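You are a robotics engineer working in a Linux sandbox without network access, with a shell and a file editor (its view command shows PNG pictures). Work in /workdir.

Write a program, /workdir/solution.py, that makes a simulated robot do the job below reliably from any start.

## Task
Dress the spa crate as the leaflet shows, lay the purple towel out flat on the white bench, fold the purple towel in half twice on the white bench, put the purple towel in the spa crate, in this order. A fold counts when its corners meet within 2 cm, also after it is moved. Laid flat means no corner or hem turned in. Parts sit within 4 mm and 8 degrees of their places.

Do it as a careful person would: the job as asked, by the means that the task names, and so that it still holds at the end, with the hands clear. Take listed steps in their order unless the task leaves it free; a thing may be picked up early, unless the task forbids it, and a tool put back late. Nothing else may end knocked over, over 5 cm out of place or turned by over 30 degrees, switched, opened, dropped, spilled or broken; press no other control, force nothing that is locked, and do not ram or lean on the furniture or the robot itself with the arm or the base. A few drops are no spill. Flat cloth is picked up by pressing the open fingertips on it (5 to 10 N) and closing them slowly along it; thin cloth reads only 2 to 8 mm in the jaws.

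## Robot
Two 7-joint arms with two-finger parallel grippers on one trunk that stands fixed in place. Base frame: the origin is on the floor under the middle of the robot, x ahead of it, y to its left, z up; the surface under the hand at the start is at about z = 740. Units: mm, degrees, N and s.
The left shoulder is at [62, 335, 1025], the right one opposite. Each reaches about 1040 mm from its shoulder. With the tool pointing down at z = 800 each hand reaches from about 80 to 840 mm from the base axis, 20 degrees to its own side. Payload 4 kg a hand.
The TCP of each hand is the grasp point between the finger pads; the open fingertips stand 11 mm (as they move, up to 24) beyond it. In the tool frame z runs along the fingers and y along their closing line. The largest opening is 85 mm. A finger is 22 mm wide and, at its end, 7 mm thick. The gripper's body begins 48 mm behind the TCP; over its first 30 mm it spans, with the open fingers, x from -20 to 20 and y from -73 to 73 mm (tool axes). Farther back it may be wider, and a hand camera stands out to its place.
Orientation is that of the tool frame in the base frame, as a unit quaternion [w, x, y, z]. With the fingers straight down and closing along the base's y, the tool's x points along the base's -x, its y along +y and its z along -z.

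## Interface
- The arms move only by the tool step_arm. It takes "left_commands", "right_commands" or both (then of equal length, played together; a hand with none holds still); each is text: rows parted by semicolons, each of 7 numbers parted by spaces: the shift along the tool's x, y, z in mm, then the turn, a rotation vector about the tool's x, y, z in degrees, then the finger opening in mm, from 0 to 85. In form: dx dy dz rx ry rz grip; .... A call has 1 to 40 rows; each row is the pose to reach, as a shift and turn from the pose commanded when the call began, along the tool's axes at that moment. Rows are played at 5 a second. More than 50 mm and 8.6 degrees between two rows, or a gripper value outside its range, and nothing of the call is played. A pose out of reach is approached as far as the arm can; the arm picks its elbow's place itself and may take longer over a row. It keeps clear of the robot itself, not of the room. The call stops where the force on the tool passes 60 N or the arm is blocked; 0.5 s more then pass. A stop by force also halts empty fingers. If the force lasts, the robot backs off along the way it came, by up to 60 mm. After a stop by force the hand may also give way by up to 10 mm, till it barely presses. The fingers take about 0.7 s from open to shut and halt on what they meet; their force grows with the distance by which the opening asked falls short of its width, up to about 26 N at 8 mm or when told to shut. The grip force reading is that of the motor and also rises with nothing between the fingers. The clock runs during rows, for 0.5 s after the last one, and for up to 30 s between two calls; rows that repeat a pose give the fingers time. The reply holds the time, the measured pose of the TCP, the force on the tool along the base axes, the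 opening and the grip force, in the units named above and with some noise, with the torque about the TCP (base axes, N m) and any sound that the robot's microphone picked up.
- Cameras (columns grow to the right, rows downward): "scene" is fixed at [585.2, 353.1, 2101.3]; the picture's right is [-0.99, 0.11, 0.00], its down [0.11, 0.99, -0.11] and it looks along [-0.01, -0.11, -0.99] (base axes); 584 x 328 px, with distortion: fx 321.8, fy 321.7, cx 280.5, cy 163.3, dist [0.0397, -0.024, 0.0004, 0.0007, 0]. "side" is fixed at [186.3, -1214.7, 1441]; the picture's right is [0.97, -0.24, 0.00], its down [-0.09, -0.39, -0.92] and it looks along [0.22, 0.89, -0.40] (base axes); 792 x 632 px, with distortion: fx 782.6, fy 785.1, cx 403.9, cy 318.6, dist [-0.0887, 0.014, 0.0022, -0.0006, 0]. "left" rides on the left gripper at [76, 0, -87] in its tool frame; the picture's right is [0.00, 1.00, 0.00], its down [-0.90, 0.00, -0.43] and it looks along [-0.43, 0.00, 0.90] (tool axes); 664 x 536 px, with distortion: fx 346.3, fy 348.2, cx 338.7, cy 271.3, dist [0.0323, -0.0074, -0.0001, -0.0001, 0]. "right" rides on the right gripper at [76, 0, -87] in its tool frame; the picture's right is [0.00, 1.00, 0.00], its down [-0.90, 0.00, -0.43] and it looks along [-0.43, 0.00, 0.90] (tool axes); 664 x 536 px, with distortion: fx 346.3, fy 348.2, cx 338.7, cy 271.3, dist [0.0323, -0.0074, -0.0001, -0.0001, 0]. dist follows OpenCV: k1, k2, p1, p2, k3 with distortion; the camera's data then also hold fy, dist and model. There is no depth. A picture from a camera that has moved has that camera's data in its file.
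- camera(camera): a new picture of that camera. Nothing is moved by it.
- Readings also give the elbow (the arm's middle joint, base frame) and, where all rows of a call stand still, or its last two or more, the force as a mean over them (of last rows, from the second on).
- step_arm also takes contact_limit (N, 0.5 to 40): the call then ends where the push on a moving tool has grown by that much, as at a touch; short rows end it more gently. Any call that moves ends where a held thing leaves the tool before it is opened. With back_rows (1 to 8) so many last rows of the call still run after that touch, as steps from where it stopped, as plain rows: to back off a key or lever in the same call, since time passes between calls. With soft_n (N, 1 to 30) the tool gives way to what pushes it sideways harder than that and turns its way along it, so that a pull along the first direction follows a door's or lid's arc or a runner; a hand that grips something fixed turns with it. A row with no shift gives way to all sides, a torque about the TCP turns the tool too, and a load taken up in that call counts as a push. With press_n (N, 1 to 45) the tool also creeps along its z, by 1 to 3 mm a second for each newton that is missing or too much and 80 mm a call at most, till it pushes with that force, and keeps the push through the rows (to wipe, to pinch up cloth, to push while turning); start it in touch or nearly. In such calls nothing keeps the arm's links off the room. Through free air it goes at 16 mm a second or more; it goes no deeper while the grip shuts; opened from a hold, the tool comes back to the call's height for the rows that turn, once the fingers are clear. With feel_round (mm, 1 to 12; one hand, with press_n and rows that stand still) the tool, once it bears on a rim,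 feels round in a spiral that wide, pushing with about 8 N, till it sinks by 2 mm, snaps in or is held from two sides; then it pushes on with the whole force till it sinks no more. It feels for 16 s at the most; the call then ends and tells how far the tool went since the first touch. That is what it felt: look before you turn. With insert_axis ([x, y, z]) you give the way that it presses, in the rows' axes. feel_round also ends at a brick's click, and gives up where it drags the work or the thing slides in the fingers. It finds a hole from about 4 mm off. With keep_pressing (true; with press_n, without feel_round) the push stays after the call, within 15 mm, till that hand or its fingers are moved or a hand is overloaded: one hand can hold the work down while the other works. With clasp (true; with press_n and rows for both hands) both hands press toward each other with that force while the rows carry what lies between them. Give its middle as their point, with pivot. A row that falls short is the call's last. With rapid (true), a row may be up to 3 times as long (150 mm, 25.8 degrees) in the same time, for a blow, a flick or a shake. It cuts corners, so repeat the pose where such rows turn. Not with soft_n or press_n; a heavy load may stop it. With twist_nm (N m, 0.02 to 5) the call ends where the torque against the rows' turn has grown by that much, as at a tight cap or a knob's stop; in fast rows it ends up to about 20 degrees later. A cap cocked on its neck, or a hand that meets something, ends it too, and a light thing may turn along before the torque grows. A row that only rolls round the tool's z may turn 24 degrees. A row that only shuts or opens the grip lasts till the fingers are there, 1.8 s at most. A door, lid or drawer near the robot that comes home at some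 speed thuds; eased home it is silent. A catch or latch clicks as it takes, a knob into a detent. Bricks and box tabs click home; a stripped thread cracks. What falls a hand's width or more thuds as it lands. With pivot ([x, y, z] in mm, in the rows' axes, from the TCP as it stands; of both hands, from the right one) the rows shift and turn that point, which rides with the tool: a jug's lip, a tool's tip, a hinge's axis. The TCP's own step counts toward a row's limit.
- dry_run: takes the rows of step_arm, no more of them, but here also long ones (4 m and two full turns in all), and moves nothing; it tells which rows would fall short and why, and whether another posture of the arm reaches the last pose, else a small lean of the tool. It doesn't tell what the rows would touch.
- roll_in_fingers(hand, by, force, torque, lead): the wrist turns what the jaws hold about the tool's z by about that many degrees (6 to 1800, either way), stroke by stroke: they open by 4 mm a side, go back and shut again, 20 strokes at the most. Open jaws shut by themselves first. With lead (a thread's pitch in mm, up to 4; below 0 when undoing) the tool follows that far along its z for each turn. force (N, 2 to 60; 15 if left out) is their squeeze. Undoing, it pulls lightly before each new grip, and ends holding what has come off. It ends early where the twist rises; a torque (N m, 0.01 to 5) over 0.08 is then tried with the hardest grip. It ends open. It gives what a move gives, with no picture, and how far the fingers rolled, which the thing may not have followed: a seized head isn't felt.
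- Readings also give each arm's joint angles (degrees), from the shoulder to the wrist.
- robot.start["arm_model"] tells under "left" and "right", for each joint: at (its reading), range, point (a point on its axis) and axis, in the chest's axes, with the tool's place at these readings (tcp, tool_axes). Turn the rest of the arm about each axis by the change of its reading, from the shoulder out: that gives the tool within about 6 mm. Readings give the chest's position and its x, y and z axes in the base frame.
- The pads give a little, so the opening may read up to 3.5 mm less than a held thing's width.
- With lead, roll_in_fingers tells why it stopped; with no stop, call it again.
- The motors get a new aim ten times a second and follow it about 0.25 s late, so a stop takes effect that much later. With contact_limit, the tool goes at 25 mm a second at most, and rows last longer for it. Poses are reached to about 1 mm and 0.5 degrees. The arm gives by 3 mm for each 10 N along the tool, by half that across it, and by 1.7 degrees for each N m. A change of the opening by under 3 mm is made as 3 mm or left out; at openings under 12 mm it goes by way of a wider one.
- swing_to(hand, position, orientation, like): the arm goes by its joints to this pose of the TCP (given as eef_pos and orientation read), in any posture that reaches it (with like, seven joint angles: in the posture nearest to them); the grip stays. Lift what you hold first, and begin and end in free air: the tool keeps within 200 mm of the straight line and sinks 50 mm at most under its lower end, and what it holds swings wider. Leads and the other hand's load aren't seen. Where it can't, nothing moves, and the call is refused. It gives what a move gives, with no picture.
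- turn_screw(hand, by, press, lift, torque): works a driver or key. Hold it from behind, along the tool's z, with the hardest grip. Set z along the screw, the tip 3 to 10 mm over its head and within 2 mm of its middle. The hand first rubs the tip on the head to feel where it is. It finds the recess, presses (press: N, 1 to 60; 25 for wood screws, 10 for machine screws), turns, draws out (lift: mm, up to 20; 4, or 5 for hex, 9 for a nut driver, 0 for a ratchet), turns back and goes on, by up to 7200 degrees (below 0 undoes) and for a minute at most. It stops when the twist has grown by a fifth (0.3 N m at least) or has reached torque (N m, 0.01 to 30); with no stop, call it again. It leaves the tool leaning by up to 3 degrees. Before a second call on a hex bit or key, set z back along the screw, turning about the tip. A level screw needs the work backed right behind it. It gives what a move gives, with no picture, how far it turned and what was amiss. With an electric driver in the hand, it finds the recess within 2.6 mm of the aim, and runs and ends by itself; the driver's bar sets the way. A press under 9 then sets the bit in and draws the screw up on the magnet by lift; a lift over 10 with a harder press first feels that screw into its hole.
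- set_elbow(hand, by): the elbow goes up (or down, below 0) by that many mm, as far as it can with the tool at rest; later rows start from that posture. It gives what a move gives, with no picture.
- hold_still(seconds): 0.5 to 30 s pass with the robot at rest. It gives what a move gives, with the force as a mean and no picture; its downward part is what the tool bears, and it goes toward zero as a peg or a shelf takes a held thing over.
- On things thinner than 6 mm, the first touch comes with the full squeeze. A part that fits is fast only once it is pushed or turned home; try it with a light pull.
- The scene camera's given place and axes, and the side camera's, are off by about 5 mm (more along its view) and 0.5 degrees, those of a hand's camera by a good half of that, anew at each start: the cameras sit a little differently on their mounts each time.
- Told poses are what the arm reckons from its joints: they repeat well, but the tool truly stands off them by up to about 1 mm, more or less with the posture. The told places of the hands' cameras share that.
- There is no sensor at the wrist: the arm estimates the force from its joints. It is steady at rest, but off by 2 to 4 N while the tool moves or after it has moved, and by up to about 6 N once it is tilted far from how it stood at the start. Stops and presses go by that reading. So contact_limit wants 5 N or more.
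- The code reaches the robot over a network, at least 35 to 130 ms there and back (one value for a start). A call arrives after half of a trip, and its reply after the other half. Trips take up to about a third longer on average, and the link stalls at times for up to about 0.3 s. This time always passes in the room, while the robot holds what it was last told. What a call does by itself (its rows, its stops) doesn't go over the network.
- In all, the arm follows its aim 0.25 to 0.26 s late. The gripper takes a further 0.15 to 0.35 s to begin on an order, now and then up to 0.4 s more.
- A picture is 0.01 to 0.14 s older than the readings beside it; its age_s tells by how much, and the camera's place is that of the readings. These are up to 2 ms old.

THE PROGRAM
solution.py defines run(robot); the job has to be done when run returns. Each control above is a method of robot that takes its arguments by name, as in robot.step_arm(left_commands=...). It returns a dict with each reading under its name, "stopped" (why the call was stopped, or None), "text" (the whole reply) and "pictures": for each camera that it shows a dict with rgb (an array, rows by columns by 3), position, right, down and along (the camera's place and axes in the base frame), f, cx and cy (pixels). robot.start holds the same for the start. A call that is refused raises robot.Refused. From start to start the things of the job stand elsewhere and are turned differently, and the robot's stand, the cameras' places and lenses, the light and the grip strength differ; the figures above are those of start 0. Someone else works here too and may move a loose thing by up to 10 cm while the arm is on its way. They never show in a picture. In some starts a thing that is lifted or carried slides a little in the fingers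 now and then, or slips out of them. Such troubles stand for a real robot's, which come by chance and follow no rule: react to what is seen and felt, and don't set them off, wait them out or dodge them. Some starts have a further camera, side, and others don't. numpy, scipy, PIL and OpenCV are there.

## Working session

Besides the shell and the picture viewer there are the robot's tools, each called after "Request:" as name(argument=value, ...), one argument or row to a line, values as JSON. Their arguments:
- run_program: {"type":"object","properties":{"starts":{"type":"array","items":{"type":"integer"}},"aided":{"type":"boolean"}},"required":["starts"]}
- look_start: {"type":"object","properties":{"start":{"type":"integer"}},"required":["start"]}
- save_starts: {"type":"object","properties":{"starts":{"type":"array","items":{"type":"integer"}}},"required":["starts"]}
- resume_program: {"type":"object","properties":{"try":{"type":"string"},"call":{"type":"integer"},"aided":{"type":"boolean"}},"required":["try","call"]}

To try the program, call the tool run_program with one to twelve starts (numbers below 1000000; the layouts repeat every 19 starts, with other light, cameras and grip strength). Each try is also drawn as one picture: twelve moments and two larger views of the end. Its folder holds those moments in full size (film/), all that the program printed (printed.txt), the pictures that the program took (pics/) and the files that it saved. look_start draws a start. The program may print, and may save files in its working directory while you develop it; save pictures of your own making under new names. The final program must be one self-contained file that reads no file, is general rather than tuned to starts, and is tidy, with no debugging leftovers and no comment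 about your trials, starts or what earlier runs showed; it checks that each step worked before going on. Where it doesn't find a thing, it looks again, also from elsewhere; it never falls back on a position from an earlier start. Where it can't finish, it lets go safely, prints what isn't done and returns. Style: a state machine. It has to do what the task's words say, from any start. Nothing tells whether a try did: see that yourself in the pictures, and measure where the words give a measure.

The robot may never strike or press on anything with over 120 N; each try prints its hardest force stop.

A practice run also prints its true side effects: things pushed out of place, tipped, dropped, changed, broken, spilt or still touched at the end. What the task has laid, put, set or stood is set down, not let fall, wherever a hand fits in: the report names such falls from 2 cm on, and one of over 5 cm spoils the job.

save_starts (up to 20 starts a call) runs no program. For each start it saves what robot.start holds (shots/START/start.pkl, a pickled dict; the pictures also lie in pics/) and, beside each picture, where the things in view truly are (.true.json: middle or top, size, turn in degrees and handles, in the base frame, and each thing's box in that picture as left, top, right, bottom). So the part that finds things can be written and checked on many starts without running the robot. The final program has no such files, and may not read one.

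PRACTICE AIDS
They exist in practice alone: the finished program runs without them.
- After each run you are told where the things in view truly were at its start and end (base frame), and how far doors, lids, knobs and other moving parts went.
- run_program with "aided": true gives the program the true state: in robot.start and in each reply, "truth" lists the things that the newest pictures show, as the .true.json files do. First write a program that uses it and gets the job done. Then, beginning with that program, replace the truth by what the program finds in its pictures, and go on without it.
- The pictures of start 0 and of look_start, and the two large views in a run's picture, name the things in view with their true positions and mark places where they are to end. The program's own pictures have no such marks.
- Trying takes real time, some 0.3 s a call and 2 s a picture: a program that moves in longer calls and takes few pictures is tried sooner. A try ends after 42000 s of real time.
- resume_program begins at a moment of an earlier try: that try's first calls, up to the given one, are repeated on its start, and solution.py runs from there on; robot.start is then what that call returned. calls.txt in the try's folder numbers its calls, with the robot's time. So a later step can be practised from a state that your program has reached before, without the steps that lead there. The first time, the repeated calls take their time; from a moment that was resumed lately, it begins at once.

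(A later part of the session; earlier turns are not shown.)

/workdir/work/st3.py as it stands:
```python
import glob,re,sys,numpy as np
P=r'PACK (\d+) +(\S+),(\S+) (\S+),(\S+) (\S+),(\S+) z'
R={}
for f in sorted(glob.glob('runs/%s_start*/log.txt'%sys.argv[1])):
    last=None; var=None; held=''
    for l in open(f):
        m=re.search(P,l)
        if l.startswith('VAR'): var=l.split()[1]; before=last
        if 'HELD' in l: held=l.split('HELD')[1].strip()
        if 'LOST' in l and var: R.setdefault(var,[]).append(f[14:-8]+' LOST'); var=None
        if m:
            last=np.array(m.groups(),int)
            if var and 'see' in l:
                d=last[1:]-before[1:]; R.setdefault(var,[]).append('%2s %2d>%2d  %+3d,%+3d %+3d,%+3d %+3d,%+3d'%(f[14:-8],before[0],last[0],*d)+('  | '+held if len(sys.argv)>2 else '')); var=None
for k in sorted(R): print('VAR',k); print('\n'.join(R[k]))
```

Request:
run_program(
  starts=[1,4,3,5,6,8,9,12,14,17,19,26],
  aided=true,
)

```text
start 1: the program ran to its end; ended at 604 s after 270 calls; force stops 0; side effects: none; picture: runs/029_start1/film.png
truly, at the start (base frame, mm): spa crate middle [498.0, 94.0, 758.0], turned 95.0 degrees; citrus lotion bottle middle [818.0, -87.0, 795.0], turned 10.0 degrees; bath salts jar middle [661.0, -314.0, 774.0], turned -65.0 degrees; guest soap middle [423.0, -134.0, 779.0], turned 36.0 degrees; red votive candle middle [723.0, -12.0, 765.0], turned 146.0 degrees; yellow clip bow middle [450.0, -218.0, 761.0], turned -7.0 degrees; purple towel middle [600.0, 444.0, 760.0], its own corners [[485.0, 409.0, 745.0], [581.0, 363.0, 746.0], [748.0, 367.0, 748.0], [516.0, 456.0, 783.0]], 28% lying open; white bench top [588.0, 190.0, 740.0], turned -90.0 degrees; spa crate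 top [496.0, 124.0, 745.0], turned 95.0 degrees; tulle frill middle [339.0, -638.0, 971.0]; tulle frill middle [337.0, -670.0, 975.0]; lilac gift bag back handle middle [545.0, -727.0, 1002.0], turned -91.0 degrees; lilac gift bag front handle middle [510.0, -736.0, 997.0], turned -89.0 degrees; fern gift bag back handle middle [317.0, -650.0, 1009.0], turned -90.0 degrees; peony gift bag back handle middle [472.0, -755.0, 1022.0], turned -92.0 degrees; bottle cap middle [442.0, -730.0, 914.0], turned -80.0 degrees
truly, at the end (base frame, mm): spa crate middle [502.0, 94.0, 758.0], turned 94.0 degrees; citrus lotion bottle middle [818.0, -87.0, 795.0], turned 10.0 degrees; bath salts jar middle [661.0, -314.0, 774.0], turned -65.0 degrees; guest soap middle [423.0, -134.0, 779.0], turned 36.0 degrees; red votive candle middle [723.0, -12.0, 765.0], turned 146.0 degrees; yellow clip bow middle [450.0, -218.0, 761.0], turned -7.0 degrees; purple towel middle [508.0, 133.0, 757.0], its own corners [[382.0, 168.0, 750.0], [400.0, 185.0, 760.0], [435.0, 209.0, 748.0], [402.0, 184.0, 748.0]], 28% lying open; white bench top [588.0, 190.0, 740.0], turned -90.0 degrees; spa crate top [500.0, 125.0, 745.0], turned 94.0 degrees; tulle frill middle [339.0, -638.0, 971.0]; fern gift bag back handle middle [317.0, -650.0, 1009.0], turned -90.0 degrees; fern gift bag front handle middle [271.0, -655.0, 1003.0], turned -88.0 degrees; bottle cap middle [294.0, -616.0, 914.0], turned -83.0 degrees; tulle frill middle [337.0, -670.0, 975.0]; fern gift bow middle [253.0, -659.0, 986.0], turned -88.0 degrees; clear cap middle [300.0, -691.0, 934.0], turned -85.0 degrees

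start 4: the program ran to its end; ended at 719 s after 329 calls; force stops 0; side effects: none; picture: runs/029_start4/film.png
truly, at the start (base frame, mm): spa crate middle [501.0, 67.0, 758.0], turned -89.0 degrees; citrus lotion bottle middle [596.0, -131.0, 803.0], turned 123.0 degrees; bath salts jar middle [412.0, -246.0, 774.0], turned 99.0 degrees; guest soap middle [803.0, -233.0, 774.0], turned -106.0 degrees; red votive candle middle [790.0, -160.0, 760.0], turned 89.0 degrees; yellow clip bow middle [766.0, -312.0, 753.0], turned 151.0 degrees; purple towel middle [608.0, 366.0, 762.0], its own corners [[510.0, 312.0, 746.0], [622.0, 290.0, 743.0], [737.0, 286.0, 746.0], [544.0, 382.0, 783.0]], 27% lying open; white bench top [588.0, 190.0, 740.0], turned -90.0 degrees; spa crate top [501.0, 37.0, 745.0], turned -89.0 degrees; tulle frill middle [339.0, -638.0, 971.0]; lilac gift bag back handle middle [545.0, -727.0, 1002.0], turned -91.0 degrees; fern gift bag back handle middle [317.0, -650.0, 1009.0], turned -90.0 degrees; tulle frill middle [337.0, -670.0, 975.0]; lilac gift bag front handle middle [510.0, -736.0, 997.0], turned -89.0 degrees; peony gift bag back handle middle [472.0, -755.0, 1022.0], turned -92.0 degrees; lilac gift bow middle [492.0, -754.0, 1000.0], turned -89.0 degrees
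truly, at the end (base frame, mm): spa crate middle [501.0, 67.0, 758.0], turned -89.0 degrees; citrus lotion bottle middle [596.0, -131.0, 803.0], turned 123.0 degrees; bath salts jar middle [412.0, -246.0, 774.0], turned 99.0 degrees; guest soap middle [803.0, -233.0, 774.0], turned -106.0 degrees; red votive candle middle [790.0, -160.0, 760.0], turned 89.0 degrees; yellow clip bow middle [766.0, -312.0, 753.0], turned 151.0 degrees; purple towel middle [504.0, 472.0, 747.0], its own corners [[566.0, 681.0, 750.0], [575.0, 677.0, 744.0], [566.0, 261.0, 743.0], [571.0, 273.0, 749.0]], 51% lying open; white bench top [588.0, 190.0, 740.0], turned -90.0 degrees; spa crate top [501.0, 37.0, 745.0], turned -89.0 degrees; spa crate leaflet middle [869.0, 223.0, 873.0], turned -97.0 degrees

start 3: the program ran to its end; ended at 536 s after 254 calls; force stops 0; side effects: none; picture: runs/029_start3/film.png
truly, at the start (base frame, mm): spa crate middle [651.0, 79.0, 758.0], turned 90.0 degrees; citrus lotion bottle middle [755.0, -160.0, 795.0], turned 143.0 degrees; bath salts jar middle [494.0, -299.0, 763.0], turned 7.0 degrees; guest soap middle [390.0, 45.0, 774.0], turned -88.0 degrees; red votive candle middle [713.0, -283.0, 765.0], turned 96.0 degrees; yellow clip bow middle [446.0, -121.0, 761.0], turned -153.0 degrees; purple towel middle [633.0, 405.0, 759.0], its own corners [[519.0, 386.0, 745.0], [604.0, 336.0, 744.0], [734.0, 266.0, 743.0], [549.0, 428.0, 800.0]], 29% lying open; white bench top [588.0, 190.0, 740.0], turned -90.0 degrees; spa crate top [651.0, 109.0, 745.0], turned 90.0 degrees; spa goods board middle [492.0, -172.0, 753.0], turned -80.0 degrees
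truly, at the end (base frame, mm): spa crate middle [651.0, 79.0, 758.0], turned 90.0 degrees; citrus lotion bottle middle [755.0, -160.0, 795.0], turned 143.0 degrees; bath salts jar middle [494.0, -299.0, 763.0], turned 7.0 degrees; guest soap middle [390.0, 45.0, 774.0], turned -88.0 degrees; red votive candle middle [713.0, -283.0, 765.0], turned 96.0 degrees; yellow clip bow middle [446.0, -121.0, 761.0], turned -153.0 degrees; purple towel middle [662.0, 110.0, 758.0], its own corners [[573.0, 196.0, 748.0], [554.0, 160.0, 756.0], [574.0, 171.0, 754.0], [568.0, 168.0, 748.0]], 28% lying open; white bench top [588.0, 190.0, 740.0], turned -90.0 degrees; spa crate top [651.0, 109.0, 745.0], turned 90.0 degrees; tulle frill middle [339.0, -638.0, 971.0]; fern gift bag back handle middle [317.0, -650.0, 1009.0], turned -90.0 degrees; fern gift bag front handle middle [271.0, -655.0, 1003.0], turned -88.0 degrees; bottle cap middle [294.0, -616.0, 914.0], turned -83.0 degrees; tulle frill middle [338.0, -669.0, 975.0]; fern gift bow middle [253.0, -659.0, 986.0], turned -88.0 degrees; spa goods board middle [492.0, -172.0, 753.0], turned -80.0 degrees

start 5: the program ran to its end; ended at 571 s after 270 calls; force stops 0; side effects: none; picture: runs/029_start5/film.png
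truly, at the start (base frame, mm): spa crate middle [538.0, 99.0, 758.0], turned -170.0 degrees; citrus lotion bottle middle [817.0, -119.0, 795.0], turned -86.0 degrees; bath salts jar middle [507.0, -303.0, 774.0], turned -117.0 degrees; guest soap middle [748.0, -211.0, 753.0], turned 119.0 degrees; red votive candle middle [599.0, -242.0, 773.0], turned 50.0 degrees; yellow clip bow middle [410.0, -170.0, 753.0], turned -28.0 degrees; purple towel middle [524.0, 422.0, 761.0], its own corners [[434.0, 364.0, 745.0], [543.0, 347.0, 746.0], [653.0, 344.0, 746.0], [454.0, 388.0, 809.0]], 27% lying open; white bench top [588.0, 190.0, 740.0], turned -90.0 degrees; spa crate top [508.0, 94.0, 745.0], turned -170.0 degrees; spa goods board middle [574.0, -174.0, 753.0], turned -90.0 degrees; spa crate leaflet middle [842.0, 230.0, 873.0], turned -88.0 degrees
truly, at the end (base frame, mm): spa crate middle [538.0, 99.0, 758.0], turned -170.0 degrees; citrus lotion bottle middle [817.0, -119.0, 795.0], turned -86.0 degrees; bath salts jar middle [507.0, -303.0, 774.0], turned -117.0 degrees; guest soap middle [748.0, -211.0, 753.0], turned 119.0 degrees; red votive candle middle [599.0, -242.0, 773.0], turned 50.0 degrees; yellow clip bow middle [410.0, -170.0, 753.0], turned -28.0 degrees; purple towel middle [513.0, 103.0, 761.0], its own corners [[490.0, -12.0, 757.0], [471.0, -6.0, 762.0], [495.0, 17.0, 748.0], [469.0, -7.0, 749.0]], 26% lying open; white bench top [588.0, 190.0, 740.0], turned -90.0 degrees; spa crate top [508.0, 94.0, 745.0], turned -170.0 degrees; spa goods board middle [574.0, -174.0, 753.0], turned -90.0 degrees; tulle frill middle [339.0, -638.0, 971.0]; fern gift bag back handle middle [317.0, -650.0, 1009.0], turned -90.0 degrees; fern gift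 bag front handle middle [271.0, -655.0, 1003.0], turned -88.0 degrees; bottle cap middle [294.0, -616.0, 914.0], turned -83.0 degrees; tulle frill middle [338.0, -669.0, 975.0]; fern gift bow middle [253.0, -659.0, 986.0], turned -88.0 degrees

start 6: the program ran to its end; ended at 587 s after 278 calls; force stops 0; side effects: none; picture: runs/029_start6/film.png
truly, at the start (base frame, mm): spa crate middle [567.0, 72.0, 758.0], turned 86.0 degrees; citrus lotion bottle middle [577.0, -231.0, 803.0], turned 145.0 degrees; bath salts jar middle [707.0, -215.0, 782.0], turned -74.0 degrees; guest soap middle [717.0, -339.0, 774.0], turned 52.0 degrees; red votive candle middle [496.0, -279.0, 765.0], turned -77.0 degrees; yellow clip bow middle [828.0, -115.0, 753.0], turned 54.0 degrees; purple towel middle [601.0, 453.0, 761.0], its own corners [[499.0, 402.0, 745.0], [607.0, 373.0, 747.0], [726.0, 360.0, 747.0], [523.0, 429.0, 789.0]], 28% lying open; white bench top [588.0, 190.0, 740.0], turned -90.0 degrees; spa crate top [570.0, 102.0, 745.0], turned 86.0 degrees; tulle frill middle [339.0, -638.0, 971.0]; tulle frill middle [338.0, -669.0, 975.0]; fern gift bag back handle middle [317.0, -650.0, 1009.0], turned -90.0 degrees; lilac gift bag back handle middle [545.0, -727.0, 1002.0], turned -91.0 degrees; peony gift bag back handle middle [472.0, -755.0, 1022.0], turned -92.0 degrees; lilac gift bag front handle middle [510.0, -736.0, 997.0], turned -89.0 degrees; lilac gift bow middle [492.0, -754.0, 1000.0], turned -89.0 degrees
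truly, at the end (base frame, mm): spa crate middle [567.0, 72.0, 758.0], turned 86.0 degrees; citrus lotion bottle middle [577.0, -231.0, 803.0], turned 145.0 degrees; bath salts jar middle [707.0, -215.0, 782.0], turned -74.0 degrees; guest soap middle [717.0, -339.0, 774.0], turned 52.0 degrees; red votive candle middle [496.0, -279.0, 765.0], turned -77.0 degrees; yellow clip bow middle [828.0, -115.0, 753.0], turned 54.0 degrees; purple towel middle [578.0, 106.0, 760.0], its own corners [[502.0, 203.0, 749.0], [480.0, 161.0, 755.0], [497.0, 186.0, 751.0], [492.0, 172.0, 748.0]], 27% lying open; white bench top [588.0, 190.0, 740.0], turned -90.0 degrees; spa crate top [570.0, 102.0, 745.0], turned 86.0 degrees; tulle frill middle [339.0, -638.0, 971.0]; fern gift bag back handle middle [317.0, -650.0, 1009.0], turned -90.0 degrees; fern gift bag front handle middle [271.0, -655.0, 1003.0], turned -88.0 degrees; bottle cap middle [294.0, -616.0, 914.0], turned -83.0 degrees; tulle frill middle [338.0, -669.0, 975.0]; fern gift bow middle [253.0, -659.0, 986.0], turned -88.0 degrees; lilac gift bag back handle middle [545.0, -727.0, 1002.0], turned -91.0 degrees

start 8: the program ran to its end; ended at 678 s after 318 calls; force stops 0; side effects: none; picture: runs/029_start8/film.png
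truly, at the start (base frame, mm): spa crate middle [499.0, 97.0, 758.0], turned -168.0 degrees; citrus lotion bottle middle [772.0, -220.0, 795.0], turned -117.0 degrees; bath salts jar middle [371.0, -160.0, 774.0], turned -128.0 degrees; guest soap middle [643.0, -95.0, 774.0], turned -12.0 degrees; red votive candle middle [587.0, -321.0, 760.0], turned -7.0 degrees; yellow clip bow middle [669.0, -173.0, 761.0], turned 85.0 degrees; purple towel middle [621.0, 445.0, 760.0], its own corners [[511.0, 452.0, 743.0], [581.0, 376.0, 747.0], [682.0, 303.0, 743.0], [550.0, 483.0, 803.0]], 26% lying open; white bench top [588.0, 190.0, 740.0], turned -90.0 degrees; spa crate top [469.0, 91.0, 745.0], turned -168.0 degrees; tulle frill middle [339.0, -638.0, 971.0]; lilac gift bag back handle middle [545.0, -727.0, 1002.0], turned -91.0 degrees; lilac gift bag front handle middle [510.0, -736.0, 997.0], turned -89.0 degrees; tulle frill middle [337.0, -670.0, 975.0]; fern gift bag back handle middle [317.0, -650.0, 1009.0], turned -90.0 degrees; peony gift bag back handle middle [472.0, -755.0, 1022.0], turned -92.0 degrees; lilac gift bow middle [492.0, -754.0, 1000.0], turned -89.0 degrees
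truly, at the end (base frame, mm): spa crate middle [499.0, 97.0, 758.0], turned -168.0 degrees; citrus lotion bottle middle [772.0, -220.0, 795.0], turned -117.0 degrees; bath salts jar middle [371.0, -160.0, 774.0], turned -128.0 degrees; guest soap middle [643.0, -95.0, 774.0], turned -12.0 degrees; red votive candle middle [587.0, -321.0, 760.0], turned -7.0 degrees; yellow clip bow middle [669.0, -173.0, 761.0], turned 85.0 degrees; purple towel middle [479.0, 104.0, 759.0], its own corners [[440.0, 39.0, 748.0], [486.0, 30.0, 753.0], [440.0, -13.0, 748.0], [417.0, -12.0, 751.0]], 29% lying open; white bench top [588.0, 190.0, 740.0], turned -90.0 degrees; spa crate top [469.0, 91.0, 745.0], turned -168.0 degrees; tulle frill middle [339.0, -638.0, 971.0]; fern gift bag back handle middle [317.0, -650.0, 1009.0], turned -90.0 degrees; spa goods board middle [583.0, -204.0, 753.0], turned -99.0 degrees; fern gift bag front handle middle [271.0, -655.0, 1003.0], turned -88.0 degrees; tulle frill middle [337.0, -670.0, 975.0]; fern gift bow middle [253.0, -659.0, 986.0], turned -88.0 degrees; lilac gift bag back handle middle [545.0, -727.0, 1002.0], turned -91.0 degrees

start 9: the program ran to its end; ended at 692 s after 307 calls; force stops 0; side effects: none; picture: runs/029_start9/film.png
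truly, at the start (base frame, mm): spa crate middle [583.0, 104.0, 758.0], turned -162.0 degrees; citrus lotion bottle middle [582.0, -335.0, 795.0], turned 45.0 degrees; bath salts jar middle [307.0, -133.0, 774.0], turned 136.0 degrees; guest soap middle [487.0, -143.0, 782.0], turned 59.0 degrees; red votive candle middle [796.0, -135.0, 765.0], turned 148.0 degrees; yellow clip bow middle [658.0, -160.0, 761.0], turned -77.0 degrees; purple towel middle [612.0, 439.0, 762.0], its own corners [[518.0, 379.0, 745.0], [625.0, 362.0, 745.0], [746.0, 364.0, 743.0], [544.0, 397.0, 800.0]], 26% lying open; white bench top [588.0, 190.0, 740.0], turned -90.0 degrees; spa crate top [554.0, 95.0, 745.0], turned -162.0 degrees; spa goods board middle [588.0, -163.0, 753.0], turned -91.0 degrees
truly, at the end (base frame, mm): spa crate middle [583.0, 104.0, 758.0], turned -162.0 degrees; citrus lotion bottle middle [582.0, -335.0, 795.0], turned 45.0 degrees; bath salts jar middle [307.0, -133.0, 774.0], turned 136.0 degrees; guest soap middle [487.0, -143.0, 782.0], turned 59.0 degrees; red votive candle middle [796.0, -135.0, 765.0], turned 148.0 degrees; yellow clip bow middle [658.0, -160.0, 761.0], turned -77.0 degrees; purple towel middle [554.0, 102.0, 759.0], its own corners [[515.0, -10.0, 755.0], [519.0, -4.0, 749.0], [510.0, -8.0, 761.0], [541.0, -16.0, 756.0]], 25% lying open; white bench top [588.0, 190.0, 740.0], turned -90.0 degrees; spa crate top [554.0, 95.0, 745.0], turned -162.0 degrees; spa goods board middle [588.0, -163.0, 753.0], turned -91.0 degrees; tulle frill middle [339.0, -638.0, 971.0]; fern gift bag back handle middle [317.0, -650.0, 1009.0], turned -90.0 degrees; fern gift bag front handle middle [271.0, -655.0, 1003.0], turned -88.0 degrees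; tulle frill middle [337.0, -670.0, 975.0]; fern gift bow middle [253.0, -659.0, 986.0], turned -88.0 degrees; spa crate leaflet middle [899.0, 171.0, 873.0], turned -90.0 degrees

start 12: the program ran to its end; ended at 655 s after 296 calls; force stops 0; side effects: none; picture: runs/029_start12/film.png
truly, at the start (base frame, mm): spa crate middle [474.0, 116.0, 758.0], turned 59.0 degrees; citrus lotion bottle middle [769.0, -174.0, 795.0], turned 90.0 degrees; bath salts jar middle [677.0, -153.0, 763.0], turned 117.0 degrees; guest soap middle [593.0, -124.0, 782.0], turned 52.0 degrees; red votive candle middle [479.0, -295.0, 769.0], turned -53.0 degrees; yellow clip bow middle [382.0, -235.0, 758.0], turned 96.0 degrees; purple towel middle [629.0, 426.0, 762.0], its own corners [[527.0, 391.0, 743.0], [626.0, 349.0, 743.0], [750.0, 329.0, 748.0], [553.0, 424.0, 796.0]], 27% lying open; white bench top [588.0, 190.0, 740.0], turned -90.0 degrees; spa crate top [490.0, 142.0, 745.0], turned 59.0 degrees; tulle frill middle [339.0, -638.0, 971.0]; lilac gift bag back handle middle [545.0, -727.0, 1002.0], turned -91.0 degrees; tulle frill middle [337.0, -670.0, 975.0]; lilac gift bag front handle middle [510.0, -736.0, 997.0], turned -89.0 degrees; fern gift bag back handle middle [317.0, -650.0, 1009.0], turned -90.0 degrees; peony gift bag back handle middle [472.0, -755.0, 1022.0], turned -92.0 degrees; lilac gift bow middle [492.0, -754.0, 1000.0], turned -89.0 degrees
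truly, at the end (base frame, mm): spa crate middle [474.0, 116.0, 758.0], turned 59.0 degrees; citrus lotion bottle middle [769.0, -174.0, 795.0], turned 90.0 degrees; bath salts jar middle [677.0, -153.0, 763.0], turned 117.0 degrees; guest soap middle [593.0, -124.0, 782.0], turned 52.0 degrees; red votive candle middle [479.0, -295.0, 769.0], turned -53.0 degrees; yellow clip bow middle [382.0, -235.0, 758.0], turned 96.0 degrees; purple towel middle [499.0, 139.0, 758.0], its own corners [[458.0, 238.0, 754.0], [457.0, 242.0, 748.0], [467.0, 256.0, 754.0], [444.0, 241.0, 758.0]], 27% lying open; white bench top [588.0, 190.0, 740.0], turned -90.0 degrees; spa crate top [490.0, 142.0, 745.0], turned 59.0 degrees; tulle frill middle [339.0, -638.0, 971.0]; fern gift bag back handle middle [317.0, -650.0, 1009.0], turned -90.0 degrees; fern gift bag front handle middle [271.0, -655.0, 1003.0], turned -88.0 degrees; bottle cap middle [294.0, -616.0, 914.0], turned -83.0 degrees; tulle frill middle [337.0, -670.0, 975.0]; fern gift bow middle [253.0, -659.0, 986.0], turned -88.0 degrees; lilac gift bag back handle middle [545.0, -727.0, 1002.0], turned -91.0 degrees

start 14: the program ran to its end; ended at 672 s after 306 calls; force stops 0; side effects: none; picture: runs/029_start14/film.png
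truly, at the start (base frame, mm): spa crate middle [576.0, 109.0, 758.0], turned -113.0 degrees; citrus lotion bottle middle [344.0, -47.0, 795.0], turned 90.0 degrees; bath salts jar middle [626.0, -197.0, 782.0], turned -70.0 degrees; guest soap middle [528.0, -132.0, 782.0], turned 77.0 degrees; red votive candle middle [829.0, -180.0, 765.0], turned -45.0 degrees; yellow clip bow middle [418.0, -224.0, 753.0], turned 14.0 degrees; purple towel middle [558.0, 421.0, 761.0], its own corners [[448.0, 383.0, 745.0], [545.0, 341.0, 745.0], [692.0, 325.0, 743.0], [469.0, 436.0, 799.0]], 27% lying open; white bench top [588.0, 190.0, 740.0], turned -90.0 degrees; spa crate top [564.0, 81.0, 745.0], turned -113.0 degrees; spa goods board middle [583.0, -180.0, 753.0], turned -90.0 degrees
truly, at the end (base frame, mm): spa crate middle [576.0, 109.0, 758.0], turned -113.0 degrees; citrus lotion bottle middle [344.0, -47.0, 795.0], turned 90.0 degrees; bath salts jar middle [626.0, -197.0, 782.0], turned -70.0 degrees; guest soap middle [528.0, -132.0, 782.0], turned 77.0 degrees; red votive candle middle [829.0, -180.0, 765.0], turned -45.0 degrees; yellow clip bow middle [418.0, -224.0, 753.0], turned 14.0 degrees; purple towel middle [551.0, 83.0, 762.0], its own corners [[594.0, -26.0, 751.0], [624.0, -12.0, 748.0], [558.0, -5.0, 748.0], [600.0, -3.0, 748.0]], 25% lying open; white bench top [588.0, 190.0, 740.0], turned -90.0 degrees; spa crate top [564.0, 81.0, 745.0], turned -113.0 degrees; spa crate leaflet middle [880.0, 131.0, 873.0], turned -95.0 degrees; spa goods board middle [583.0, -180.0, 753.0], turned -90.0 degrees; tulle frill middle [339.0, -638.0, 971.0]; fern gift bag back handle middle [317.0, -650.0, 1009.0], turned -90.0 degrees; fern gift bag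 front handle middle [271.0, -655.0, 1003.0], turned -88.0 degrees; bottle cap middle [294.0, -616.0, 914.0], turned -83.0 degrees; tulle frill middle [338.0, -669.0, 975.0]

start 17: the program ran to its end; ended at 621 s after 298 calls; force stops 0; side effects: none; picture: runs/029_start17/film.png
truly, at the start (base frame, mm): spa crate middle [592.0, 72.0, 758.0], turned 89.0 degrees; citrus lotion bottle middle [807.0, -184.0, 795.0], turned 47.0 degrees; bath salts jar middle [726.0, -138.0, 774.0], turned -45.0 degrees; guest soap middle [579.0, -128.0, 782.0], turned 123.0 degrees; red votive candle middle [706.0, -337.0, 765.0], turned 149.0 degrees; yellow clip bow middle [377.0, -81.0, 758.0], turned 6.0 degrees; purple towel middle [591.0, 449.0, 761.0], its own corners [[490.0, 392.0, 745.0], [599.0, 368.0, 745.0], [707.0, 364.0, 747.0], [517.0, 434.0, 781.0]], 28% lying open; white bench top [588.0, 190.0, 740.0], turned -90.0 degrees; spa crate top [593.0, 102.0, 745.0], turned 89.0 degrees; spa goods board middle [498.0, -165.0, 753.0], turned -98.0 degrees
truly, at the end (base frame, mm): spa crate middle [592.0, 72.0, 758.0], turned 89.0 degrees; citrus lotion bottle middle [807.0, -184.0, 795.0], turned 47.0 degrees; bath salts jar middle [726.0, -138.0, 774.0], turned -45.0 degrees; guest soap middle [579.0, -128.0, 782.0], turned 123.0 degrees; red votive candle middle [706.0, -337.0, 765.0], turned 149.0 degrees; yellow clip bow middle [377.0, -81.0, 758.0], turned 6.0 degrees; purple towel middle [606.0, 101.0, 760.0], its own corners [[530.0, 191.0, 751.0], [504.0, 158.0, 754.0], [517.0, 170.0, 748.0], [525.0, 122.0, 748.0]], 26% lying open; white bench top [588.0, 190.0, 740.0], turned -90.0 degrees; spa crate top [593.0,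 102.0, 745.0], turned 89.0 degrees; tulle frill middle [339.0, -638.0, 971.0]; fern gift bag back handle middle [317.0, -650.0, 1009.0], turned -90.0 degrees; fern gift bag front handle middle [271.0, -655.0, 1003.0], turned -88.0 degrees; tulle frill middle [338.0, -669.0, 975.0]; spa goods board middle [498.0, -165.0, 753.0], turned -98.0 degrees; fern gift bow middle [253.0, -659.0, 986.0], turned -88.0 degrees; lilac gift bag back handle middle [545.0, -727.0, 1002.0], turned -91.0 degrees

start 19: the program ran to its end; ended at 489 s after 197 calls; force stops 0; side effects: none; picture: runs/029_start19/film.png
truly, at the start (base frame, mm): spa crate middle [465.0, 143.0, 758.0], turned 110.0 degrees; citrus lotion bottle middle [389.0, -158.0, 795.0], turned -134.0 degrees; bath salts jar middle [537.0, -316.0, 774.0], turned -156.0 degrees; guest soap middle [604.0, -182.0, 782.0], turned -92.0 degrees; red votive candle middle [814.0, -5.0, 765.0], turned 92.0 degrees; yellow clip bow middle [713.0, -162.0, 761.0], turned 162.0 degrees; purple towel middle [573.0, 425.0, 761.0], its own corners [[469.0, 380.0, 745.0], [573.0, 347.0, 745.0], [685.0, 325.0, 746.0], [488.0, 408.0, 794.0]], 28% lying open; white bench top [588.0, 190.0, 740.0], turned -90.0 degrees; spa crate top [455.0, 171.0, 745.0], turned 110.0 degrees; spa goods board middle [635.0, -180.0, 753.0], turned -94.0 degrees; spa crate leaflet middle [875.0, 261.0, 873.0], turned -84.0 degrees
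truly, at the end (base frame, mm): spa crate middle [465.0, 143.0, 758.0], turned 110.0 degrees; citrus lotion bottle middle [389.0, -158.0, 795.0], turned -134.0 degrees; bath salts jar middle [537.0, -316.0, 774.0], turned -156.0 degrees; guest soap middle [604.0, -181.0, 782.0], turned -92.0 degrees; red votive candle middle [814.0, -5.0, 765.0], turned 92.0 degrees; yellow clip bow middle [633.0, 273.0, 753.0], turned 115.0 degrees; purple towel middle [573.0, 425.0, 761.0], its own corners [[469.0, 380.0, 745.0], [573.0, 347.0, 745.0], [685.0, 325.0, 746.0], [488.0, 408.0, 794.0]], 28% lying open; white bench top [588.0, 190.0, 740.0], turned -90.0 degrees; spa crate top [455.0, 171.0, 745.0], turned 110.0 degrees; spa crate leaflet middle [875.0, 261.0, 873.0], turned -84.0 degrees

start 26: the program ran to its end; ended at 534 s after 218 calls; force stops 0; side effects: none; picture: runs/029_start26/film.png
truly, at the start (base frame, mm): spa crate middle [532.0, 115.0, 758.0], turned 174.0 degrees; citrus lotion bottle middle [837.0, -261.0, 795.0], turned 25.0 degrees; bath salts jar middle [485.0, -171.0, 782.0], turned 45.0 degrees; guest soap middle [596.0, -172.0, 782.0], turned 60.0 degrees; red votive candle middle [521.0, -319.0, 760.0], turned 6.0 degrees; yellow clip bow middle [399.0, -246.0, 757.0], turned -130.0 degrees; purple towel middle [641.0, 438.0, 761.0], its own corners [[529.0, 401.0, 746.0], [618.0, 361.0, 745.0], [731.0, 317.0, 744.0], [563.0, 440.0, 800.0]], 27% lying open; white bench top [588.0, 190.0, 740.0], turned -90.0 degrees; spa crate top [501.0, 118.0, 745.0], turned 174.0 degrees; spa goods board middle [541.0, -202.0, 753.0], turned -84.0 degrees
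truly, at the end (base frame, mm): spa crate middle [532.0, 115.0, 758.0], turned 174.0 degrees; citrus lotion bottle middle [837.0, -261.0, 795.0], turned 25.0 degrees; bath salts jar middle [485.0, -171.0, 782.0], turned 45.0 degrees; guest soap middle [597.0, -172.0, 782.0], turned 60.0 degrees; red votive candle middle [521.0, -319.0, 760.0], turned 6.0 degrees; yellow clip bow middle [489.0, 224.0, 774.0], turned 77.0 degrees; purple towel middle [641.0, 438.0, 761.0], its own corners [[529.0, 401.0, 746.0], [618.0, 361.0, 745.0], [731.0, 317.0, 744.0], [563.0, 440.0, 800.0]], 27% lying open; white bench top [588.0, 190.0, 740.0], turned -90.0 degrees; spa crate top [501.0, 119.0, 745.0], turned 174.0 degrees; spa goods board middle [542.0, -202.0, 753.0], turned -84.0 degrees
```

```bash
cd /workdir && python work/st3.py 029 h 2>&1 | head -150
```

```text
VAR 0
 1  9>43   -7,+20 -21,+32 -11,+28  | 43,62,-21 12,63,-18 -1,53,-11 -9,65,8 r10
 1 48>48   +0, -3  -5, -3  -4, -1  | 9,68,-0 3,53,-13 -3,38,-16 -17,59,11 r11
14 12>22   -6, +2 +10, -8 +23, -4  | 2,53,-31 -9,56,-30 -15,62,-7 -30,74,14 r13
14 32>33   +4,+10  +6,+14  +5,+16  | 12,46,-32 8,63,3 -8,61,-1 -14,87,27 r13
17 42>48   -1,+12  +7, +5  +8, +3  | 17,40,-30 7,64,6 -2,54,1 -15,85,33 r12
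 3 42>39   +6, +0 +10, -1  +9, +2  | 3,59,-27 5,56,3 -17,45,2 -11,86,26 r12
 3 43>44   -1,+13  -2,+11  +0,+14  | 10,55,-30 10,58,2 -18,48,2 -13,89,27 r12
 4 58>28   -4,-38  +2,-24  +8,-27  | 4,65,-16 3,53,-24 -6,51,-0 -16,65,26 r9
 5 42>33   +5, -2  +3,-10  +8,-13  | 15,59,-14 -2,65,-7 -10,42,-9 -17,55,9 r10
 5 18>25  +17,+10  +7, +3  +9, +4  | 24,42,-27 1,64,2 -3,54,-2 -10,66,17 r12
 6 17>28   +3,-10  +5, +0 +15, +2  | 13,57,-31 0,55,-2 -11,67,2 -7,83,21 r12
 6 49>49   -2,+26  -1, +1  -1, -1  | 18,37,-43 10,58,-1 -1,52,-2 -8,94,25 r12
VAR 1
14 22>23   -3, +4  -7,+14  +0, +5  | 26,56,-14 7,55,-6 -3,61,2 -16,84,24 r11
14 33>52   +4,-25 -12, -1 -10, +1  | 15,56,-22 7,78,14 -8,62,-0 -16,89,27 r13
17 15>29  +10, +0  +9, +4 +20, -1  | 20,41,-31 4,53,-4 -2,50,-4 -25,74,20 r12
17 48>39   -2,+10  +0, +7  -6,+16  | 6,40,-24 3,66,4 -8,54,1 -10,83,26 r12
 3 39>39   -3,+11  -3, +8  -3,+10  | 2,60,-24 -5,58,2 -15,43,1 -10,84,23 r12
 4 13>40   +6,+25 -13,+25 -13,+23  | 14,63,-23 2,63,-16 -7,56,-5 -12,58,9 r9
 4 28>44   +0,+22  +9, +7  +6, +8  | 10,57,-25 1,45,-25 -4,51,-4 -14,63,17 r9
 5 33>26   +2,-10  +2,-10  +3,-10  | 6,61,-9 -11,68,-1 -13,45,-3 -23,61,15 r13
 5 25>30   +6, +2  +3, +3  +5, +2  | 18,42,-29 -0,69,-2 -3,55,-3 -15,69,16 r12
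 6 28>32   +9,+14  +4, +5 +10, +0  | 24,52,-29 20,51,3 -8,64,4 -4,87,26 r12
 6 49>42   -8, -6 -12,+10  -9,+15  | 29,40,-37 28,55,-1 -4,50,-3 -10,94,23 r12
VAR 10
12 30>27   -6,+11 -17,+11 -11,+12  | 8,54,-33 1,61,2 -8,70,2 -12,84,18 r13
17 62>69   +8,+34 +11,+19 +12,+15  | 22,32,-43 10,66,0 3,60,-3 -13,91,27 r12
VAR 11
 3 44>41   +0, -8  +8, -1  +4, -2  | 10,55,-30 10,58,2 -18,48,2 -13,89,27 r12
 8 16>81  -36,+13  +8,+44 +23,+38  | 
VAR 12
 5 30>35   +4, +1  +5, +4  +7, +7  | 18,42,-29 -0,69,-2 -3,55,-3 -15,69,16 r12
 9 17>32   -2, +1 -13,+10  +1, +2  | 
VAR 13
 1 49>67  -10,+10 -14,+13 -13, +8  | 12,70,9 5,60,-2 -3,49,-10 -22,67,15 r15
14 61>66   -3,-13  +1, -5  +5, -7  | 33,55,-28 10,85,21 -1,60,-6 -11,85,20 r13
 6 43>47  +10,-13  +0,-13  +4,-16  | 11,51,-3 3,57,3 -10,41,1 -17,87,21 r13
VAR 2
 1 39>49  -12, +4  -7, +8  +1, +2  | 20,68,6 10,59,-9 3,47,-15 -11,67,9 r16
 1 48>49   +3, -1  +7, +5  +6, +7  | 12,70,9 5,60,-2 -3,49,-10 -22,67,15 r15
14 23>25   -3, -7  -9, -1  -7, -5  | -5,61,-7 -10,57,-4 -20,55,-3 -29,81,19 r15
14 52>61   +3, +6  -3,+12  -5,+11  | 33,55,-28 10,85,21 -1,60,-6 -11,85,20 r13
17 29>36   +3, +3  +3, +3  +8, -4  | 21,42,-28 9,63,-2 6,54,-6 -5,79,18 r11
17 39>41   +4, -5  -3,+14  +1,+11  | 14,36,-22 3,60,1 -11,53,-2 -15,83,24 r13
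 3 22>37   -3, +3 -10, +4  +1, -9  | 0,70,-9 -4,62,-5 -10,50,-6 -12,83,18 r13
 3 39>40   +8,-21  +6,-15  +6,-17  | 6,60,-27 4,58,-4 -3,46,-6 -8,86,14 r13
 4 40>37   -3, +3  -4, -5  -2, -4  | 10,66,-13 4,65,-15 -3,54,-7 -12,60,11 r9
 4 44>27   +9,-20  +7, -2  +8, -1  | 10,55,-26 5,56,-25 -4,58,-3 -12,68,19 r10
 5 26>20   +8, +6 +19, +5 +16, +3  | 11,45,-22 -8,56,-11 -12,47,-7 -23,60,11 r12
 6 32>50  +12,+23  +9,+23 +15,+21  | 15,41,-13 4,54,2 -12,59,1 -11,89,24 r13
 6 42>43   -4,+13 -11, +6 -11, +5  | 11,51,-3 3,57,3 -10,41,1 -17,87,21 r13
VAR 3
12 16>30  +11,-12  +4, -7 +20,-12  | 8,54,-33 1,61,2 -8,70,2 -12,84,18 r13
14 25>32  +17,-16  +9, -6 +13,-10  | 21,52,-30 12,64,3 -8,61,2 -16,85,26 r13
17 36>42   +5,-14  -4,-11  +1,-19  | 6,46,-30 3,72,5 -12,58,1 -12,84,27 r12
17 41>62  +12,-31 +16,-29 +17,-33  | 22,32,-43 10,66,0 3,60,-3 -13,91,27 r12
 3 37>42   -1,-10  -5, -4  +0, -5  | 12,64,-23 11,62,4 -6,51,3 2,85,26 r12
 3 40>43   +4, +1  +3, +1  +5, -5  | 16,52,-35 12,58,-1 -13,49,-0 -9,88,23 r12
 4 37>58   -7,+24  -4,+13  -3,+10  | -1,75,-9 -3,64,-25 -10,55,-5 -17,64,14 r8
 4 27>44   -6,+22 -17, -7 -14,-11  | 5,67,-12 4,61,-28 -6,56,-2 -11,67,21 r9
 5 10>42   -2,+12 -26,+27 -14,+26  | 19,74,-21 -7,68,-16 -15,54,-12 -25,60,6 r10
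 5 20>18   -8, -9  -1, -4  -2, -4  | 27,46,-25 9,52,-7 2,48,-5 -12,63,14 r12
 6 50>49   +4,-51  -6,-28  +2,-26  | 28,35,-35 14,51,-1 -6,53,-2 -7,88,21 r12
VAR 4
 1 43>39   +1, +1  -1, -6  +0, -5  | 13,-40,14 20,-36,9 18,-27,12 11,-37,37 r16
 1 49>48   -3, +0  -1, -2  -4, -2  | 7,-48,15 10,-35,8 9,-22,-1 13,-39,30 r16
 1 48>48   +2, +1  +2, +2  +0, +0  | 7,-50,17 9,-35,9 8,-23,0 16,-33,28 r18
```

```bash
cd /workdir && ls runs | grep 029 ; tail -n 25 runs/029_start19/log.txt | cut -c1-260; echo ------; tail -n 25 runs/029_start26/log.txt | cut -c1-260
```

```text
029_start1
029_start12
029_start14
029_start17
029_start19
029_start26
029_start3
029_start4
029_start5
029_start6
029_start8
029_start9
    pose [178, 180] soap err [-4.  -3.6  0. ] dz 0 dx 180 0.3 BAD
nudge #180 t=440 real=1542 bow 
    #182 step_arm row 13 (left hand): touch by as much as wa [] [] ('l', [612.1, 291.8, 790.1], [-0.8, -0.6, 3.0], 0.0)
inspect #184 t=455 real=1593 bow 
    pose [188, 186] bow err [-0.9  0.6 -0.1] dz 0 dx 0 0.2 
    pose [188, 186] candle err [-7.1  5.1  7.7] dz 0 dx 0 0.7 BAD
    pose [186, 188] soap err [-4.  -2.6  0. ] dz 0 dx 179 0.3 BAD
nudge #188 t=460 real=1614 bow 
    #190 step_arm row 14 (left hand): touch by as much as wa [] [] ('l', [629.7, 278.7, 794.1], [-0.4, 0.3, 0.8], 0.0)
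inspect #192 t=477 real=1674 bow 
    pose [197, 195] bow err [-1.   0.1 -0.2] dz 2 dx 2 0.3 
nudge #197 t=489 real=1716 bow 
  File "solution.py", line 1602, in nudge
    self.count("freeing the " + self.part.name, 6)
    ~~~~~~~~~~^^^^^^^^^^^^^^^^^^^^^^^^^^^^^^^^^^^^
  File "solution.py", line 1439, in count
    raise GiveUp("%s failed %d times" % (what, limit))
<run_path>.GiveUp: freeing the bow failed 6 times

RESULT bow [-35.3 -74.3 -46. ] tilt 80 yaw 5
RESULT jar [-356.9   58.3   -8. ] tilt 0 
RESULT bottle [-157.9   81.4   -8. ] tilt 0 
RESULT candle [-159.4 -184.3   -8. ] tilt 0 
RESULT soap [-253.    11.2    0. ] tilt 0 yaw -22
END t=489
------
    #191 step_arm row 12 (left hand): touch by as much as wa [] [] ('l', [485.4, 224.5, 822.6], [0.5, 0.4, 0.6], 0.0)
inspect #193 t=471 real=1506 bow 
    pose [196, 198] bow err [-2.7 -0.7  6. ] dz 4 dx 179 1.5 BAD
    pose [196, 198, 200] bow err [-0.5  1.1  4.9] dz 24 dx 23 1.5 BAD
    pose [203, 198, 200] bow err [-1.  -0.9  5. ] dz 10 dx 8 1.5 BAD
nudge #203 t=493 real=1580 bow 
    #207 step_arm row 14 (left hand): touch by as much as wa [] [] ('l', [487.0, 223.1, 822.4], [0.0, 0.9, 1.2], 0.0)
inspect #209 t=513 real=1641 bow 
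    pose [212, 214] bow err [-3.4 -0.6  7. ] dz 4 dx 179 1.5 BAD
    pose [212, 214, 216] bow err [-1.2  0.7  5.9] dz 22 dx 21 1.7 BAD
    pose [218, 214, 216] bow err [-1.5 -1.2  6. ] dz 10 dx 8 1.5 BAD
nudge #218 t=534 real=1710 bow 
  File "solution.py", line 1602, in nudge
    self.count("freeing the " + self.part.name, 6)
    ~~~~~~~~~~^^^^^^^^^^^^^^^^^^^^^^^^^^^^^^^^^^^^
  File "solution.py", line 1439, in count
    raise GiveUp("%s failed %d times" % (what, limit))
<run_path>.GiveUp: freeing the bow failed 6 times

RESULT bow [-45.8  24.1 -25. ] tilt 86 yaw -97
RESULT jar [115.8 258.3   0. ] tilt 0 
RESULT bottle [-243.6  249.1   -8. ] tilt 0 
RESULT candle [ 64.6 525.8 -13. ] tilt 90 
RESULT soap [  4.4 309.6   0. ] tilt 0 yaw 66
END t=534
```

```bash
cd /workdir && cat exp.py | head -120; grep -n "VAR\|CYCLE\|Error\|GiveUp" runs/029_start8/log.txt | cut -c1-200 | head -30
```

```text
BASE = dict(TUNE)
VARS = [dict(), dict(tilt=22, lean=8), dict(bite=66, open=52), dict(tilt=-22, lean=-10),
        dict(closed=0, bite=76, rest=16, z=12, lean=-8, tip=12, open=62, on=3)]
def run(robot):
    global PARTS
    job = Job(Spy(robot)); rig = job.rig; N = Counter()
    if START in (19, 26):
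        PARTS = (BOW, *PARTS[:4]); seat, choose = job.seat, job.choose_part
        def miss():
            if N['bow'] < 3:
                N['bow'] += 1; log('PROVOKE bow'); s = (-1) ** (N['bow'] + START); hand = job.transfer.hand; job.tries.clear()
                rig.move(hand, job.seat_tool().at_height(job.carry_z)); rig.move(hand, job.seat_tool().moved(3 * UP + 11 * s * job.scene.crate.R[:, 1]), step=5, contact_limit=8)
                job.scene.seated[BOW] = job.transfer.goal; job.let_go(85); return job.check_part
            return seat()
        def choose_part(): return None if BOW in job.scene.seated else choose()
        miss.__name__ = 'seat'; job.seat, job.choose_part = miss, choose_part
        drive(job, job.survey, 1500); dress_report(); log('END t=%.0f' % job.rig.robot.t); return
    K = [1, 4, 3, 5, 6, 8, 9, 12, 14, 17].index(START); real = job.stow; HOME = []
    def tune(last=False):
        v = (K + N['s']) % 4 if K % 5 or N['s'] % 2 == 0 or last else 4
        TUNE.update(BASE); TUNE.update(VARS[v]); log('VAR', v + 10 * last)
    def bench_stow():
        tune(); N['s'] += 1; frame = job.outline.box[0]; hold, depth = job.hold(); start = frame @ hold
        p = plan_pinch(rig.arms['left'], job.obstacles(), start.p, start.R[:, 0], min(85, TUNE['bite'] + 13), TUNE['rest'])
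        job.pinch({'left': p}, least=6)
        job.carry({'left': [(start.apply((70 - depth, 0, depth + m)), p.side, 0 * UP) for m in (0, 110)]}, 20)
        rig.look('scene'); k = tcorners()[LAYERS] - job.held_point('left'); log('  HELD', *['%.0f,%.0f,%.0f' % tuple(start.R.T @ c + depth * UP * TUNE['closed']) for c in k], 'r%.0f' % rig.opening('left'))
        job.trail(HOME[0] @ hold, p.side + wrap(HOME[0].yaw - frame.yaw), depth)
        return job.study
    def stow():
        if not HOME: HOME[:] = [job.outline.box[0]]
        if rig.robot.t < 600 and N['s'] < 7: return bench_stow
        tune(True)
        return real()
    def done():
        job.watch_crate('left'); job.see_layers(job.stowed, FLOOR)
    job.stow, job.check_stowed = stow, done
    drive(job, towel_only(job), 700); log('END t=%.0f' % job.rig.robot.t, tw(), gaps())
105:VAR 11
```

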